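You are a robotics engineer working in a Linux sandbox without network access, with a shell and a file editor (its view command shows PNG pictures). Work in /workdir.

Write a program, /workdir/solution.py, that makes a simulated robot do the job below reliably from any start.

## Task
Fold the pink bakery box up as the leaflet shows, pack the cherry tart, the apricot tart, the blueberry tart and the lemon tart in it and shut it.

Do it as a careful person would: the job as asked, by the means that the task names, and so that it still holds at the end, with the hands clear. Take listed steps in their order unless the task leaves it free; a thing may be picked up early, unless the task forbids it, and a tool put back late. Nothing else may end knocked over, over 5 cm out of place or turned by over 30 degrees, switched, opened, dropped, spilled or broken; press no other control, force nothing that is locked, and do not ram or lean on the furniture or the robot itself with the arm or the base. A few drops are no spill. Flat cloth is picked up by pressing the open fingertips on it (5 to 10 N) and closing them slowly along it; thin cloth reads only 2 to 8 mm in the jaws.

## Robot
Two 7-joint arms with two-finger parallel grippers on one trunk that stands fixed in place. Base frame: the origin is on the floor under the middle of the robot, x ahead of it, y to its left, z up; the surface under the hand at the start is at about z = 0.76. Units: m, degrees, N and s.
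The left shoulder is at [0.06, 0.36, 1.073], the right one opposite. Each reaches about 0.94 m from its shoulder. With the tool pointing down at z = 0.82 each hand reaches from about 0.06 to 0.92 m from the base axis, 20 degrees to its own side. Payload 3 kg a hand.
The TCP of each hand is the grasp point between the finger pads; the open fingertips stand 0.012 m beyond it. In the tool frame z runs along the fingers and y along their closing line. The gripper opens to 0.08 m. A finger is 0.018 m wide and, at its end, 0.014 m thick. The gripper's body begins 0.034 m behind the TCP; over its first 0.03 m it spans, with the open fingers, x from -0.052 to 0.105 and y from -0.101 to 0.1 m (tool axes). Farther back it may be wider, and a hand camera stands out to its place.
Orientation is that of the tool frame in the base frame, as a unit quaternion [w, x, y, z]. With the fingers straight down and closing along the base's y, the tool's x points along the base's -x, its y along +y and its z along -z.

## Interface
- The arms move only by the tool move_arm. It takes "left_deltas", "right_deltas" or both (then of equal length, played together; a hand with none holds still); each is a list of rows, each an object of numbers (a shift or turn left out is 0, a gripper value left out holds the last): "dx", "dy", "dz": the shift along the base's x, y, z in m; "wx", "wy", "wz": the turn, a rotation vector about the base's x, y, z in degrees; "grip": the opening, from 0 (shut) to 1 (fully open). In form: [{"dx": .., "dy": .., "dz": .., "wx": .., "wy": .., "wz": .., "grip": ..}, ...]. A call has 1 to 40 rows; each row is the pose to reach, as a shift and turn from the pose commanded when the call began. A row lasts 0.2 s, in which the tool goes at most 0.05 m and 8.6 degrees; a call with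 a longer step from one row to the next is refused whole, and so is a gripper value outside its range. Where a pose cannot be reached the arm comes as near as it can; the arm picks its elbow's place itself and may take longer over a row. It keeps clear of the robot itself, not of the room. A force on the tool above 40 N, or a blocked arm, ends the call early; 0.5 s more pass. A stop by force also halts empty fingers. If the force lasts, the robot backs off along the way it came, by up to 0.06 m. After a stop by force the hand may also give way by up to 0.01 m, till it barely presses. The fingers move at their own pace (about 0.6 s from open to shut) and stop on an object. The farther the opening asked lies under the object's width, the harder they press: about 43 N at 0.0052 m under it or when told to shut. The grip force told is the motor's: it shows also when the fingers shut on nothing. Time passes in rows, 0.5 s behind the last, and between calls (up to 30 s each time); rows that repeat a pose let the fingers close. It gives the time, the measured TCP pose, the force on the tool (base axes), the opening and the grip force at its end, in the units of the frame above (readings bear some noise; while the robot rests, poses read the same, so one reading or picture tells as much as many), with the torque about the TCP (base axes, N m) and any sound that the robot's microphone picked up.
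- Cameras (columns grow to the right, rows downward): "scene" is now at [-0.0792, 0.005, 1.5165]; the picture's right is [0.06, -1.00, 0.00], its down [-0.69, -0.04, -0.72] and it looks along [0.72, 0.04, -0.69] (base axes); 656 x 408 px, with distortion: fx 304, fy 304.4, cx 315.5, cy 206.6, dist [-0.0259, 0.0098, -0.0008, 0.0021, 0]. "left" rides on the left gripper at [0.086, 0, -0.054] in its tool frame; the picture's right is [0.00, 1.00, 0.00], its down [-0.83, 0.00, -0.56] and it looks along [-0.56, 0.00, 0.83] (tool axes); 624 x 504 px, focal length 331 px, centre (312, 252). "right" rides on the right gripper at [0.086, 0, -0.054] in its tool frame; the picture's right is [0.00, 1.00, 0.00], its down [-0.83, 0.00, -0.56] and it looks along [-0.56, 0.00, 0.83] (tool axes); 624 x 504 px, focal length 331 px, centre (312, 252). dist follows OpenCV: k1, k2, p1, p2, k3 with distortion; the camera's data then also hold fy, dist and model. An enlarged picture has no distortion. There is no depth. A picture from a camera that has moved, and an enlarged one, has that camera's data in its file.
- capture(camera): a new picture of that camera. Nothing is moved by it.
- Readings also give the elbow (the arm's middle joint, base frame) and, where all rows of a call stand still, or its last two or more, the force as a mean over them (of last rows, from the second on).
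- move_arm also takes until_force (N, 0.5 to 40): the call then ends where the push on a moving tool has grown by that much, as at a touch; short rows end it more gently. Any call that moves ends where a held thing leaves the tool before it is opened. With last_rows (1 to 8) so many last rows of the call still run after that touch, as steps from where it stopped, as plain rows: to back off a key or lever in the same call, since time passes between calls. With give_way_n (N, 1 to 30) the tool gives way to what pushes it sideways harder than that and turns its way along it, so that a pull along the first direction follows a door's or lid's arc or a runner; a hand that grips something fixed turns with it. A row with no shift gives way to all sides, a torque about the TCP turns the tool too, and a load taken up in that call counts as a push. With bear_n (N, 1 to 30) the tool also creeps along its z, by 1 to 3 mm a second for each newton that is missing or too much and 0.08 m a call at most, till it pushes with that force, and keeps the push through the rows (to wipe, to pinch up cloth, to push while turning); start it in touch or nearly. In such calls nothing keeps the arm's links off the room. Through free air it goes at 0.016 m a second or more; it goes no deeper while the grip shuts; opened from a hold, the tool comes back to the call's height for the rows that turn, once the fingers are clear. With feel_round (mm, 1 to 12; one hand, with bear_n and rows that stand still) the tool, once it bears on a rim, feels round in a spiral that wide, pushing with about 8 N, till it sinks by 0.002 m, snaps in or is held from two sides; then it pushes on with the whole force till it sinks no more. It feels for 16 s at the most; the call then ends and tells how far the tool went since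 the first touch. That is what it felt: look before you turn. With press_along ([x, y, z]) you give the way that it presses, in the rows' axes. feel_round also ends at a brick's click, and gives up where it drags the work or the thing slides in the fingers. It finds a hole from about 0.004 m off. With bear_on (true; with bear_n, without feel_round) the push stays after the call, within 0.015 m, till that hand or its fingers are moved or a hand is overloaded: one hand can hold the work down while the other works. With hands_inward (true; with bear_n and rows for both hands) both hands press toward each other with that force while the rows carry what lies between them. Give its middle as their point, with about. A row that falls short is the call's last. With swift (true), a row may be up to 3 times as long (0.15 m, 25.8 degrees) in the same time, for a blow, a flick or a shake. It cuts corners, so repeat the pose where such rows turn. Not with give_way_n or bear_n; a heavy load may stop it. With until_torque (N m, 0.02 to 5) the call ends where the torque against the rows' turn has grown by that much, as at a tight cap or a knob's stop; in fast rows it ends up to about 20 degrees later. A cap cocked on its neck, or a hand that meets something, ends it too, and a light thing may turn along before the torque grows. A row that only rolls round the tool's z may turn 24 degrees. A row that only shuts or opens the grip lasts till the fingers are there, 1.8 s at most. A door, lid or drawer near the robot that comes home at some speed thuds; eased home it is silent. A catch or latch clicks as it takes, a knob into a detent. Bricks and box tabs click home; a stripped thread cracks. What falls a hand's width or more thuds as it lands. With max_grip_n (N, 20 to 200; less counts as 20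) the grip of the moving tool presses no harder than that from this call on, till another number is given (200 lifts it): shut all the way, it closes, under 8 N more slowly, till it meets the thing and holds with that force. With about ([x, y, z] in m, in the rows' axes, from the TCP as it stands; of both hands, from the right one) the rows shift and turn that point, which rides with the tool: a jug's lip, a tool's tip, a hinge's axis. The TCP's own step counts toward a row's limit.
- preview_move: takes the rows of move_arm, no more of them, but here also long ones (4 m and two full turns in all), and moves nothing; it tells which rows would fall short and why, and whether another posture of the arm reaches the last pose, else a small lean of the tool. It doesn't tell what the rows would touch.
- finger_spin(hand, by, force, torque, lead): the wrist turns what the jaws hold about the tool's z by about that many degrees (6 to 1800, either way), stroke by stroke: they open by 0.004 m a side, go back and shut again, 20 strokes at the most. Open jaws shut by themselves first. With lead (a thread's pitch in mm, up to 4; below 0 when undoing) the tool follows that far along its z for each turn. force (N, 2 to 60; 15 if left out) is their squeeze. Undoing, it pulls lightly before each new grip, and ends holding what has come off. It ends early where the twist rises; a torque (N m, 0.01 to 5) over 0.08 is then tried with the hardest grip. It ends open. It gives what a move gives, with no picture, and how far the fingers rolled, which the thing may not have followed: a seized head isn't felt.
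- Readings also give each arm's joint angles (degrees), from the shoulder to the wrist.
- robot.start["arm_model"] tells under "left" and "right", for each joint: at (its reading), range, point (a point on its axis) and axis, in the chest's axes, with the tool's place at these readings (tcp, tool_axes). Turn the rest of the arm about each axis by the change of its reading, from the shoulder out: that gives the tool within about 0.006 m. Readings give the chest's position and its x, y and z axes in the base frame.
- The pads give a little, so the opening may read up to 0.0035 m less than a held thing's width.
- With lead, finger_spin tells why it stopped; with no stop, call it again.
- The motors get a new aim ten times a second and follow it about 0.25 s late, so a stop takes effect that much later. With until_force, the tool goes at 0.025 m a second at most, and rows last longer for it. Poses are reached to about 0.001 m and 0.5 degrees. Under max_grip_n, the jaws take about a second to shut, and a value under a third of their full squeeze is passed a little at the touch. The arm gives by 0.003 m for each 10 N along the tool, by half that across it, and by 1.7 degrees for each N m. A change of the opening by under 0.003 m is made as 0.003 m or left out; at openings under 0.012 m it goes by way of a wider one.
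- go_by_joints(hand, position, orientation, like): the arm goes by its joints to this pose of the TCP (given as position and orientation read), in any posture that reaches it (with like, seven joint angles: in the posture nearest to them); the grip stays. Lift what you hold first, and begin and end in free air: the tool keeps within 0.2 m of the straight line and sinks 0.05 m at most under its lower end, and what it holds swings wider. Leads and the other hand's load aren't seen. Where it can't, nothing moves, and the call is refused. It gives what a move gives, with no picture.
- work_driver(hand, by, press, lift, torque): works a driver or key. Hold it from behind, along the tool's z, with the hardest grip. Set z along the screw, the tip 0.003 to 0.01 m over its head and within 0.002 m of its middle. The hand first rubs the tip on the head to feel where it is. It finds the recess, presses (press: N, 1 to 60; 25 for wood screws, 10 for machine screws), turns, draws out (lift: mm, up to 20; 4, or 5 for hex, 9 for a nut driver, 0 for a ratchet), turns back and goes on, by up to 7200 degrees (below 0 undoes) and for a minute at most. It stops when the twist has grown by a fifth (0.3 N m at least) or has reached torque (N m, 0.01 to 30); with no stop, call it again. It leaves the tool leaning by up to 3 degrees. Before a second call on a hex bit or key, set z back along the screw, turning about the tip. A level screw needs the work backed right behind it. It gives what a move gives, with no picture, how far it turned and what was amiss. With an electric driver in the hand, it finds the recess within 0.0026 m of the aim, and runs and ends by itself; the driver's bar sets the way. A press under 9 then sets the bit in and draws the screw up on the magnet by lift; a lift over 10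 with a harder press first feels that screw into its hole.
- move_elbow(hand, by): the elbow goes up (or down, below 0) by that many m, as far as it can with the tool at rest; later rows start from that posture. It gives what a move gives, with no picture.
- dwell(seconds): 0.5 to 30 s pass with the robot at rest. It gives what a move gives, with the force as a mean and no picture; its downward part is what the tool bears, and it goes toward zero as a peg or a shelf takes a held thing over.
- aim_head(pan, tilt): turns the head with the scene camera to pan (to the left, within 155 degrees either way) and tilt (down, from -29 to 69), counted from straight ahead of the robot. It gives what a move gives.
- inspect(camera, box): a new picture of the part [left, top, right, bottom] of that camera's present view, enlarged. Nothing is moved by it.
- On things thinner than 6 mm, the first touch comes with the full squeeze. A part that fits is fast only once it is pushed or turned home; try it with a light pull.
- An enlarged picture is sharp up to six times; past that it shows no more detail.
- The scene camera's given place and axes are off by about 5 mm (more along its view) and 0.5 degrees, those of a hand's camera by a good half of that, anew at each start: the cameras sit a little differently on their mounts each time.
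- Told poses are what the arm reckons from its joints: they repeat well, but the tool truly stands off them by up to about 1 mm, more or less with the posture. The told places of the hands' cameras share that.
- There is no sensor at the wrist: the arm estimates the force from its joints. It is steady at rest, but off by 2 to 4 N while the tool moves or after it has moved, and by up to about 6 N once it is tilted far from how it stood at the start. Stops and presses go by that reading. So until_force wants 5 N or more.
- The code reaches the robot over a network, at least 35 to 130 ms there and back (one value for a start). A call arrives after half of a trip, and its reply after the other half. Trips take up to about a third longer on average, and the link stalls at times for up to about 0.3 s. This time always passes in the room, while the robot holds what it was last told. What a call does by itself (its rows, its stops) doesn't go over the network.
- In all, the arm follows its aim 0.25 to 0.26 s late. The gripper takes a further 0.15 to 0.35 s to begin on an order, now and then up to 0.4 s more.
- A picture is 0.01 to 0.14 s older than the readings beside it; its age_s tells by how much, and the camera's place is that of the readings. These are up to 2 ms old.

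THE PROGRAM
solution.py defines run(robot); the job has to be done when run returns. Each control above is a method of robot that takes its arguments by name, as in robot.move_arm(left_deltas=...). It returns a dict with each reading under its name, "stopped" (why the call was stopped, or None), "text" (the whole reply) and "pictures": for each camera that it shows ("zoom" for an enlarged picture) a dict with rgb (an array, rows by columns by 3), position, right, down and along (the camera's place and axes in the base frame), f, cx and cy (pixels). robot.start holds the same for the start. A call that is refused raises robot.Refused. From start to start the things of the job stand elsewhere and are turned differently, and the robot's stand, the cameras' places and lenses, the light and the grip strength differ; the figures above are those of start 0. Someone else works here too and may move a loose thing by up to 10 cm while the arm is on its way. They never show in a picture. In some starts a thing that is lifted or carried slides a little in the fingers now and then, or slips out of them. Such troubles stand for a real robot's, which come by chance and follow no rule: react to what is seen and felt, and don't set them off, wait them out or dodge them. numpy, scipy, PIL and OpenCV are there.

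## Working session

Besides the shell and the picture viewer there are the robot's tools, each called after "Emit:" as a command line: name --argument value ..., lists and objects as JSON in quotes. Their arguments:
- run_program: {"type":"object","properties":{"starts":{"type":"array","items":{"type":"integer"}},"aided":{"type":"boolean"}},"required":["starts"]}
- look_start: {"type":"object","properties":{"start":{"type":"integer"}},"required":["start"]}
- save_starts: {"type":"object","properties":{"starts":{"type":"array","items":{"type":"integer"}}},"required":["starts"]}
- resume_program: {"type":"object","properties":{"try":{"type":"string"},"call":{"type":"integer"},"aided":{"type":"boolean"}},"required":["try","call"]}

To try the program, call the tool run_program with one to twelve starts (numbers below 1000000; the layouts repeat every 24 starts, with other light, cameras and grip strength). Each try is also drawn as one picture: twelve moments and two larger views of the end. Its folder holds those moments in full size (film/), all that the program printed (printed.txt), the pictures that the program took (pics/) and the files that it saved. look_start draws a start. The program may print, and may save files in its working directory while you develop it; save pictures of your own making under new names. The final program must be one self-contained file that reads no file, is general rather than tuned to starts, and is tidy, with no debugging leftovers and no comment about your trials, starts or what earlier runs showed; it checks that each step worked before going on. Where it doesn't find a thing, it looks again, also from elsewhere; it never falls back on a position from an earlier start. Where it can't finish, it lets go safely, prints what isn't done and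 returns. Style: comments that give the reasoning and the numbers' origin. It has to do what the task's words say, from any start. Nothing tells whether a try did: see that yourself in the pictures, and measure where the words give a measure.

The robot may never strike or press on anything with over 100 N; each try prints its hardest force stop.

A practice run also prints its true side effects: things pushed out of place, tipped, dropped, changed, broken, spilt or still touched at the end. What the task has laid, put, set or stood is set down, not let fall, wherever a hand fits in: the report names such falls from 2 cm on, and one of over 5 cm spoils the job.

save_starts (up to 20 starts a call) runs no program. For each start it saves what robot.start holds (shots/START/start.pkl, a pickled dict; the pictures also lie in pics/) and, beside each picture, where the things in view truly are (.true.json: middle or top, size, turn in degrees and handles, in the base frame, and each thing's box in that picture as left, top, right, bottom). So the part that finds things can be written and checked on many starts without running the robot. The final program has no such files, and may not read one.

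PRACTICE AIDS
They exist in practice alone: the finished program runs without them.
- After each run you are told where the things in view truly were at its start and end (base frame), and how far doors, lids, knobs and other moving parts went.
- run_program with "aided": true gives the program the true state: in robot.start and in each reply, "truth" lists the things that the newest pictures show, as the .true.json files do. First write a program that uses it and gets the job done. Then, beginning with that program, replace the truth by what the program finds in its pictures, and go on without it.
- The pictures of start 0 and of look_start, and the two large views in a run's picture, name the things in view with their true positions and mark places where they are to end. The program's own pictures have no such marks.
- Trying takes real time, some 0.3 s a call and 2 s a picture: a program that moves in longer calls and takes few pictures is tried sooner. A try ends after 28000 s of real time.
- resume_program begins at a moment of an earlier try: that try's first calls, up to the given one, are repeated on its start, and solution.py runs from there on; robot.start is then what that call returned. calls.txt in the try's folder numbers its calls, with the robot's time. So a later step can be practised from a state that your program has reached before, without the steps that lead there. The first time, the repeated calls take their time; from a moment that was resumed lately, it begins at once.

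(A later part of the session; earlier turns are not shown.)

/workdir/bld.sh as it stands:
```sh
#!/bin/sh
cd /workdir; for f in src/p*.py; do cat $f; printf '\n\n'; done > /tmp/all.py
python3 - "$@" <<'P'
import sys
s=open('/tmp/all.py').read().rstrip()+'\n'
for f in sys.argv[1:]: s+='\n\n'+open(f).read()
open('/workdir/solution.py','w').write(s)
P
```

```bash
cd /workdir && cat src/p5_pack.py; cat ex/dev.py; cat dv.py
```

```text
# Places for the tarts (u, v). They leave a finger's width between them, and room for the flap.
SLOTS = [(u, v) for v in (0.034, -0.028) for u in (-0.035, 0.035)]
TART_GRIP = TABLE + 0.0255    # TCP height: the pads take the crust and the palm clears the walls


def on_lid(back, lid, r):
    """In (v, height): the point of the lid r from its crease, and the way out of the lid's top."""
    point = np.array([END + WALL * cos(back) + r * cos(back + lid), WALL * sin(back) + r * sin(back + lid)])
    return point, np.array([sin(back + lid), -cos(back + lid)])


class Job(Fold):
    """Packing and shutting. For these the box stands beside the tray with its lid to the right."""

    def packing_needs(self, box):
        # Where the tray is so near that the right hand reaches two tarts, it fills the back slots.
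        near = sum(self.arms.slack("right", place, upright(0)) > 0.01 for place in self.tarts.values())
        return dict(left=[(box.at(*SLOTS[2 if near > 1 else 0], 0.025), tool(box, 90, -5))],
                    right=[(box.at(0, -END, 0.038), tool(box, 0))], supported=[box.at(SIDE, -0.038)],
                    clear=[box.at(u, -0.1) for u in (-SIDE, 0, SIDE)])

    # The back wall

    def raise_back(self):
        self.station(180, self.packing_needs)
        self.side_grip("left", RIGHT)
        self.look(v=0.15)
        if self.box["back"] < 10:
            self.lift_lid()
            self.box["back"] = 17.0
            self.look("back", v=0.15)
        self.swing_back()
        self.box["back"] = 45.0
        self.let_go("left")
        self.look("back", "lid", v=0.08)

    def lift_lid(self):
        """Takes the lid by its near wing and swings it up round the back wall's crease, far enough that
        a finger fits under it afterwards."""
        def at(part):
            point, top = on_lid(42 * part, 5 * part, 0.102 + 0.001 * part)
            axes = self.box.axes @ turn(X * (23 * part - 15)) @ turn(Y * -5) @ upright(-90)
            return self.box.at(0.083, *(point - top * 0.035)), axes

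        self.pinch("right", *at(0), 0.04, max_grip_n=20)
        self.arms.move("right", [*map(at, np.linspace(0, 1, 14)), *[at(1)] * 20, *map(at, np.linspace(1, 0.4, 6))])
        self.let_go("right")

    def swing_back(self):
        """Pushes the lid up from beneath with both fingers till the back wall stands upright."""
        along, up = tip_ways(50)

        def at(back, lid):
            r = np.interp(back, [11, 90], [0.120, 0.130])
            # While the lid is flatter than the fingers, its end rides on their backs.
            point, top = on_lid(back, lid, r if back + lid >= 40 else 0.1446)
            tip = point + CARD / 2 * top + along * (0 if back + lid >= 40 else 0.1446 - r)
            tip -= up * 0.009 * np.clip(-4 * up @ top, -1, 1)
            return self.box.at(0, *(tip - along * TIP)), tool(self.box, 90, 50)

        first = int(max(11, self.box["back"] - 8))
        place, axes = at(first, 0)
        behind = place + self.box.axes @ Y * 0.045
        self.travel("right", behind + Z * 0.1, axes, 0.056)
        self.arms.enter("right", behind, axes)
        self.arms.move("right", [at(first, 0)], step=0.02)
        self.arms.move("right", [*(at(back, back / 8) for back in range(first, 90, 3)), *[at(90, 18)] * 15])
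        self.arms.move("right", [at(back, back / 7 - 6) for back in range(85, 35, -5)])
        self.arms.fly("right", [(self.arms.aim["right"][0] + self.box.axes @ Y * 0.09, axes)])

    # The tarts

    def packed(self, name):
        u, v, _ = (self.tarts[name] - self.box.at(0, 0)) @ self.box.axes
        return abs(u) < SIDE - 0.025 and -0.038 < v < END - 0.025

    def putting(self, hand, slot, lean):
        """The pose that sets a tart down. The hand leans 10 degrees at most here, as its palm is just
        above the walls; a tart that was taken with more lean touches with its edge."""
        s = 1 if hand == "left" else -1
        place = self.box.at(*slot, TART_GRIP - 0.001 - LEVEL + 0.02 * sin(max(0, lean - 10)))
        return place, tool(self.box, 90 * s, -s * min(lean, 10))

    def way_to_pack(self, name, slot):
        """The best (merit, hand, orientation, lean) to take a tart with for a slot."""
        place = self.tarts[name] * [1, 1, 0] + Z * TART_GRIP
        others = np.array([self.tarts[other] for other in self.tarts if other != name]) - place
        best = (-np.inf,)
        for hand in HANDS:
            low, high = self.arms.yaw_range(hand, place)
            for lean in (0, 5, 10, 15, 20):
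                reach = self.arms.slack(hand, *self.putting(hand, slot, lean))
                for yaw in range(-90, 91, 10):
                    axes = upright(yaw) @ turn(Y * -lean)
                    # The open fingers fill 30 to 46 mm from the middle; a tart's radius is 25 mm.
                    beside = np.maximum(abs(abs(others @ upright(yaw))[:, :2] - [0, 0.038]) - [0.009, 0.008], 0)
                    room = np.linalg.norm(beside, axis=1).min() - 0.025
                    merit = min(reach, self.arms.slack(hand, place, axes), 0.01) + min(room, 0.005) - 1e-4 * lean
                    merit -= 1e-5 * abs(yaw - (-90 if hand == "left" else 90)) + 0.002 * (hand == "right")
                    if low < yaw < high and merit > best[0]:
                        best = merit, hand, axes, lean
        return best

    def choose_slot(self, name):
        """The slot for this tart that leaves the others within reach of theirs too."""
        waiting = [name] + [other for other in TARTS if other != name and not self.packed(other)]
        free = sorted(SLOTS, key=lambda slot: -min([np.linalg.norm((self.box.at(*slot) - self.tarts[other])[:2])
                                                    for other in TARTS if other not in waiting], default=0))
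        free = free[:len(waiting)]
        merit = {(tart, slot): self.way_to_pack(tart, slot)[0] for tart in waiting for slot in free}
        return max(itertools.permutations(free), key=lambda slots: sorted(merit[pair] for pair in zip(waiting, slots)))[0]

    def spot(self, name):
        """Finds a tart anew: where it was, then on the way to the box, then all round."""
        here, middle = self.tarts[name], self.box.at(0, 0)
        for place in (here, (here + middle) / 2, middle, here + 0.2 * Y, here + 0.1 * X):
            hand = "left" if place[1] > -0.15 else "right"
            self.park(OTHER[hand])
            picture = self.view(hand, place[0] - 0.04, place[1], height=0.32)
            if np.linalg.norm(place - middle) < 0.1:
                box, support = self.match(picture, self.box, ())
                self.box = box if support > 0.55 else self.box
            seen = find_tarts(picture, picture.place)
            self.tarts.update(seen)
            if name in seen:
                return
        raise Snag("the %s tart is not to be seen" % name)

    def pack(self, name):
        arms = self.arms
        self.spot(name)
        if self.packed(name):
            return
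        slot = self.choose_slot(name)
        _, hand, axes, lean = self.way_to_pack(name, slot)
        self.park(OTHER[hand])
        # The last look is from just above, in case the tart was moved meanwhile.
        for _ in range(3):
            place = self.tarts[name] * [1, 1, 0] + Z * TART_GRIP
            arms.fly(hand, [(place + Z * 0.085, axes, 0.06)])
            seen = find_tarts(self.picture(hand), place)
            if name not in seen:
                raise Snag("the %s tart is not under the hand" % name)
            self.tarts[name] = seen[name]
            if np.linalg.norm((seen[name] - place)[:2]) < 0.006:
                break
        place = self.tarts[name] * [1, 1, 0] + Z * TART_GRIP
        arms.fly(hand, [(place + Z * 0.025, axes)])
        arms.enter(hand, place, axes)
        # The crust gives 1 mm for about 0.55 N, so 5 mm under its width hold it with 3 N; 7 N would dent it.
        arms.grip(hand, 0.045)
        if arms.reply[hand + "_grasp_force"] < 0.8:
            raise Snag("the %s tart was not gripped" % name)
        # It is carried as low as the walls allow.
        over = Z * (WALL + 0.008)
        put, put_axes = self.putting(hand, slot, lean)
        arms.move(hand, [(place + over, axes), (put + over, put_axes)], step=0.025, loaded=True)
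        box, support = self.match(self.picture(hand), self.box, ())
        if support < 0.3 or np.linalg.norm(box.at(0, 0) - self.box.at(0, 0)) > 0.008:
            # The box is not where it was: the tart waits while the other hand looks.
            arms.move(hand, [(place + over, axes)], step=0.025, loaded=True)
            self.look(hand=OTHER[hand], v=0.15 if hand == "left" else -0.15)
            self.park(OTHER[hand])
            put, put_axes = self.putting(hand, slot, lean)
            arms.move(hand, [(put + over, put_axes)], step=0.025, loaded=True)
        arms.move(hand, [(put + Z * 0.012, put_axes)], step=0.012, loaded=True)
        arms.move(hand, [(put, put_axes)], step=0.003, loaded=True)
        arms.grip(hand, 0.055)
        arms.rise(hand, 0.09)
        self.tarts[name] = put
        self.spot(name)

    # Shutting

    def lid_push(self, back, lid, r):
        """Wide open jaws behind the lid: one finger pushes the lid at r, and as that tips over, the hand
        rights itself so that the other finger keeps the back wall upright."""
        lean = min(50, np.degrees(np.arccos(min(1, (0.069 * sin(lid) + CARD / 2) / FULL))))
        along, up = tip_ways(lean)
        point, top = on_lid(back, lid, r)
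        tip = point + top * (CARD / 2 + max(0, -FINGER * up @ top))
        return self.box.at(0.02, *(tip - up * FULL / 2 - along * TIP)), tool(self.box, 180, lean), FULL

    def flap_push(self, lid, flap, off=0.0):
        """The left fingertips on the flap, 27 mm from its crease."""
        along, up = tip_ways(-25)
        angle = 90 + lid + flap
        tip = on_lid(90, lid, LID)[0] + 0.027 * np.array([cos(angle), sin(angle)])
        tip += (CARD / 2 + off) * np.array([sin(angle), -cos(angle)])
        return self.box.at(0, *(tip - 0.008 * up - 0.011 * along)), tool(self.box, 90, -25), 0.024

    def shut(self):
        arms = self.arms
        self.station(180, self.packing_needs)
        self.park("left")
        self.look("back", "lid", v=0.08)
        # The left fingertips press on the front wall, lying low to stay clear of the flap.
        along, up = tip_ways(-47)
        self.touch_down("left", self.box.at(0, *([-0.073, WALL + CARD / 2] + up * 0.008 - along * TIP)),
                        tool(self.box, 90, -47), 0.048)
        arms.bear("left", 18)
        self.look(v=0.12)
        backward = self.box.axes @ Y
        first = int(min(self.box["back"], 80))
        place, axes, _ = self.lid_push(first, self.box["lid"] + 3, 0.122)
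        self.travel("right", place + backward * 0.06 + Z * 0.06, axes, FULL)
        arms.move("right", [(place + backward * 0.04, axes), (place, axes)], step=0.02)
        arms.move("right", [self.lid_push(back, 5 + (back - 47) / 8, 0.122) for back in np.linspace(first, 90, 13)])
        arms.move("right", [self.lid_push(90, 13, r) for r in np.linspace(0.122, 0.069, 8)])
        arms.move("right", [self.lid_push(90, lid, 0.069) for lid in np.linspace(15, 65, 30)])
        # The flap would land on the front wall, so it is bent in and led down inside.
        arms.rise("left", 0.012)
        arms.shift("left", -backward * 0.03)
        arms.fly("left", [self.flap_push(65, 70, 0.025), self.flap_push(65, 70, 0.01)])
        arms.move("left", [self.flap_push(65, flap) for flap in np.linspace(68, 106, 14)])
        for lid in (68, 71, 74, 77):
            arms.move("right", [self.lid_push(90, lid, 0.069)])
            arms.move("left", [self.flap_push(lid, np.interp(lid, [65, 77], [106, 101]))])
        arms.move("left", [self.flap_push(77, 101, 0.006)])
        arms.shift("left", Z * 0.01 - backward * 0.02)
        arms.move("right", [self.lid_push(90, lid, 0.069) for lid in (79, 81, 83, 85, 87, 88, 89, 90, 90, 90)])
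        arms.shift("right", (backward + Z) * 0.01)
        arms.shift("right", backward * 0.03 + Z * 0.08)
        self.box.update(back=88.0, lid=92.0, flap=88.0)
        self.park("left")
        self.look("back", "lid", v=0.0)

    # The whole job

    def steps(self):
        """In order: what is to be done, how, and how to tell that it is."""
        def standing(least, *names):
            return lambda: all(self.box[name] > least for name in names)

        sides, wings = ([(kind, s) for s in (LEFT, RIGHT)] for kind in ("side", "wing"))
        ears = [("ear", s, e) for s in (LEFT, RIGHT) for e in (FRONT, BACK)]
        return [("find the blank and the tarts", self.survey, lambda: self.edge is not None),
                ("lift the sides", self.lift_sides, standing(25, *sides)),
                ("stand the sides up", self.crease_sides, standing(83, *sides)),
                ("fold the ears in", self.fold_ears, standing(60, *ears)),
                ("roll the front wall in", self.fold_front, standing(80, "front", "inner")),
                ("fold the wings", self.fold_wings, standing(87, *wings)),
                ("fold the flap", self.fold_flap, standing(55, "flap")),
                ("raise the back wall", self.raise_back, standing(35, "back")),
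                *[("pack the %s tart" % name, lambda name=name: self.pack(name), lambda name=name: self.packed(name))
                  for name in TARTS],
                ("shut the lid", self.shut, standing(83, "back", "lid"))]

    def attempt(self, what, do, done):
        """Up to four goes at a step. After a snag both hands let go, and the box is looked at again."""
        snagged = False
        for _ in range(4):
            try:
                if snagged:
                    self.withdraw()
                    if self.edge is not None:
                        self.look()
                    snagged = False
                if not done():
                    do()
                if done():
                    return
            except (Snag, self.robot.Refused) as snag:
                print("Trying to %s: %s." % (what, snag))
                snagged = True
        raise GiveUp("could not " + what)

    def withdraw(self):
        for hand in reversed(HANDS):
            self.let_go(hand)
        self.park("left")


def run(robot):
    job = Job(robot)
    steps = job.steps()
    try:
        while steps:
            job.attempt(*steps[0])
            del steps[0]
    except GiveUp as reason:
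        print("Stopped: %s. Not done: %s." % (reason, "; ".join(what for what, *_ in steps)))
    try:
        job.withdraw()
        job.park("right", 0.25)
    except (Snag, robot.Refused) as snag:
        print("The hands could not be taken quite clear: %s." % snag)
import builtins, pickle, sys
LOG=open('log.txt','w')
def print(*a,**k): builtins.print(*a,file=LOG,flush=True)
def _ab(k): return ''.join(w[0] for w in k.split()) if ' ' in k else k
def _nm(k): return k if isinstance(k,str) else {'side':'%ss','wing':'%slw','ear':'%s%se'}[k[0]]%(('lr'[k[1]>0],)+(('fb'[k[2]>0],) if len(k)>2 else ()))
_TN={'front wall':'front','wall top':'top','inner wall':'inner','back wall':'back','lid flap':'flap','front flap':'flap'}
class Spy:
    def __init__(s,r): s.r=r; s.start=r.start; s.Refused=r.Refused; s.n=N0; s.truth=None; s.t=0; s.job=None; s.tl=open('trace.txt','w')
    def __getattr__(s,name):
        def f(**k):
            s.n+=1; r=getattr(s.r,name)(**k); s.t=r.get('t',s.t)
            if name=='capture': s.truth=r.get('truth')
            if name=='move_arm':
                fr=sys._getframe(1); st=[]
                while fr and len(st)<9: st.append(fr.f_code.co_name); fr=fr.f_back
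                st='<'.join(x for x in st if x not in('play','move','attempt','run','_run','<lambda>','<module>','w'))[:60]
                h='left' if 'left_deltas' in k else 'right'
                builtins.print(s.n,round(s.t,1),h[0],st,len(k[h+'_deltas']),np.round(r[h+'_position'],4).tolist(),r[h+'_force'],r[h+'_opening'],r[h+'_grasp_force'],'q7',round(r[h+'_joint angles'][6]),file=s.tl,flush=True)
                ex=[l[:130] for l in r['text'].split('\n') if not l.startswith(('t:','left_','right_','chest','head','left joints','right joints','truth','stops so far')) and 'as much as was asked' not in l and l.strip()]
                ex=[l for l in ex if not l.startswith(('bore','pressed'))]
                if ex: print('  >>',s.n,h[0],st,ex)
            return r
        return f
def _truth(spy):
    t=spy.truth
    if not t: return {}
    return {(lambda n:_TN.get(n,_ab(n)))(x['name'].replace('pink bakery box','').strip() or 'box'):x for x in (t['things'] if isinstance(t,dict) else t)}
_pic=Watch.picture; PICS=[]
def _picture(self,hand):
    p=_pic(self,hand); d=dict(n=self.robot.n,hand=hand,shot=dict(rgb=p.rgb,position=p.place,right=p.axes[0],down=p.axes[1],along=p.axes[2],f=p.f,cx=p.centre[0],cy=p.centre[1]),mount=p.mount.copy(),parts=self.robot_parts(hand),box=dict(self.box),truth=_truth(self.robot))
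    pickle.dump(d,open('v%04d.pkl'%self.robot.n,'wb')); return p
Watch.picture=_picture
_match=Watch.match
def _m(self,picture,box,unsure):
    r=_match(self,picture,box,unsure); self.support=r[1]; return r
Watch.match=_m
_look=Watch.look
def _l(self,*unsure,**k):
    try: _look(self,*unsure,**k)
    finally:
        T=_truth(self.robot); b=self.box; e=''
        if 'box' in T: e='err %.1f %.1f %.1f tilt %s'%((b['x']-T['box']['centre'][0])*1e3,(b['y']-T['box']['centre'][1])*1e3,wrap(b['yaw']-T['box']['yaw']),T['box']['tilt'])
        print(' look',self.robot.n,'(%.3f %.3f %.1f) s%.2f'%(b['x'],b['y'],b['yaw'],self.support),e,' '.join(('*' if n in unsure else '')+'%s=%.0f'%(_nm(n),b[n])+('/%.0f'%T[_nm(n)]['now'] if _nm(n) in T and 'now' in T[_nm(n)] else '') for n in PANELS if n in unsure or (_nm(n) in T and abs(T[_nm(n)].get('now',0)-b[n])>3)))
Watch.look=_l
_att=Job.attempt
def _a(self,what,do,done):
    global SKIP
    if SKIP and what!=SKIP: return
    SKIP=None
    st=dict(what=what,n=self.robot.n,box={k:float(v) for k,v in self.box.items()},mounts={h:m.tolist() for h,m in self.mounts.items()},edge=self.edge and float(self.edge),tarts={k:v.tolist() for k,v in self.tarts.items()},tray=self.tray and [x.tolist() for x in self.tray])
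    builtins.print(st,file=open('states.txt','a')); print('==',what,'call',self.robot.n,'t',round(self.robot.t))
    if what==STOP: raise GiveUp('dev stop')
    _att(self,what,do,done)
Job.attempt=_a
_run=run
def run(robot):
    if STATE:
        s=robot.start if 'left_position' in robot.start else robot.dwell(seconds=0.5)
        spy=Spy(robot); spy.n+=s is not robot.start; spy.start={**s,'arm_model':ARM}
        init=Job.__init__
        def _i(self,r):
            init(self,r); self.box=Box(STATE['box']); self.edge=STATE['edge']; self.tarts={k:np.array(v) for k,v in STATE['tarts'].items()}; self.tray=tuple(map(np.array,STATE['tray']))
            for h in HANDS: self.mounts[h][:]=STATE['mounts'][h]
        Job.__init__=_i
    else: spy=Spy(robot)
    try: _run(spy)
    except Exception:
        import traceback; print(traceback.format_exc())
    print('END t',spy.t,'calls',spy.n)
"""dv.py [stop-prefix|-] [run-dir stage-prefix]: builds the dev solution"""
import sys,pickle,subprocess,re
a=sys.argv[1:]+['-']; state=None
names=["find the blank and the tarts","lift the sides","stand the sides up","fold the ears in","roll the front wall in","fold the wings","fold the flap","raise the back wall"]+["pack the %s tart"%n for n in("cherry","apricot","blueberry","lemon")]+["shut the lid"]
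stop=next((n for n in names if a[0] in n),None) if a[0]!='-' else None
if len(a)>3:
    state=[s for s in map(eval,open(f'runs/{a[1]}/states.txt')) if a[2] in s['what']][0]; print('resume',a[1],'call',state['n'])
arm={h:{'point':pickle.load(open('shots/0/start.pkl','rb'))['arm_model'][h]['point']} for h in('left','right')}
open('/tmp/dev.py','w').write(f"STOP={stop!r}; STATE={state!r}; SKIP={state and state['what']!r}; N0={state['n'] if state else 0}; ARM={arm!r}\n"+open('ex/dev.py').read())
subprocess.run(['./bld.sh','/tmp/dev.py'])
```

```bash
cd /workdir; ls runs | tail -8; ls runs/054*
```

```text
053_start10
053_start19
053_start22
053_start7
054_start0
054_start19
054_start20
054_start7
runs/054_start0:
calls.txt
film
film.png
log.txt
pics
printed.txt
solution.py
states.txt
trace.txt
v0002.pkl
v0004.pkl
v0006.pkl
v0009.pkl
v0012.pkl
v0014.pkl
v0017.pkl
v0025.pkl
v0031.pkl
v0047.pkl
v0063.pkl
v0071.pkl
v0079.pkl
v0087.pkl
v0091.pkl
v0097.pkl
v0105.pkl
v0113.pkl
v0122.pkl
v0131.pkl
v0135.pkl
v0141.pkl
v0175.pkl
v0182.pkl
v0189.pkl
v0196.pkl

runs/054_start19:
calls.txt
film
film.png
log.txt
pics
printed.txt
solution.py
states.txt
trace.txt
v0002.pkl
v0004.pkl
v0006.pkl
v0009.pkl
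v0012.pkl
v0014.pkl
v0017.pkl
v0025.pkl
v0031.pkl
v0033.pkl
v0039.pkl
v0055.pkl
v0064.pkl
v0066.pkl

runs/054_start20:
calls.txt
film
film.png
log.txt
pics
printed.txt
solution.py
states.txt
trace.txt
v0002.pkl
v0004.pkl
v0006.pkl
v0008.pkl
v0011.pkl
v0014.pkl
v0016.pkl
v0019.pkl
v0027.pkl
v0035.pkl
v0041.pkl
v0057.pkl
v0073.pkl
v0081.pkl
v0089.pkl
v0097.pkl
v0107.pkl
v0109.pkl
v0115.pkl
v0123.pkl
v0131.pkl
v0140.pkl
v0149.pkl
v0153.pkl
v0159.pkl
v0192.pkl
v0194.pkl
v0200.pkl
v0232.pkl
v0240.pkl
v0242.pkl
v0248.pkl
v0282.pkl
v0289.pkl
v0296.pkl
v0303.pkl

runs/054_start7:
calls.txt
film
film.png
log.txt
pics
printed.txt
solution.py
states.txt
trace.txt
v0002.pkl
v0004.pkl
v0006.pkl
v0008.pkl
v0011.pkl
v0014.pkl
v0016.pkl
v0019.pkl
v0027.pkl
v0035.pkl
v0041.pkl
v0057.pkl
v0073.pkl
v0082.pkl
v0090.pkl
v0098.pkl
v0108.pkl
v0110.pkl
v0116.pkl
v0124.pkl
v0132.pkl
v0141.pkl
v0150.pkl
v0154.pkl
v0160.pkl
v0192.pkl
v0194.pkl
v0200.pkl
v0212.pkl
v0214.pkl
v0220.pkl
```

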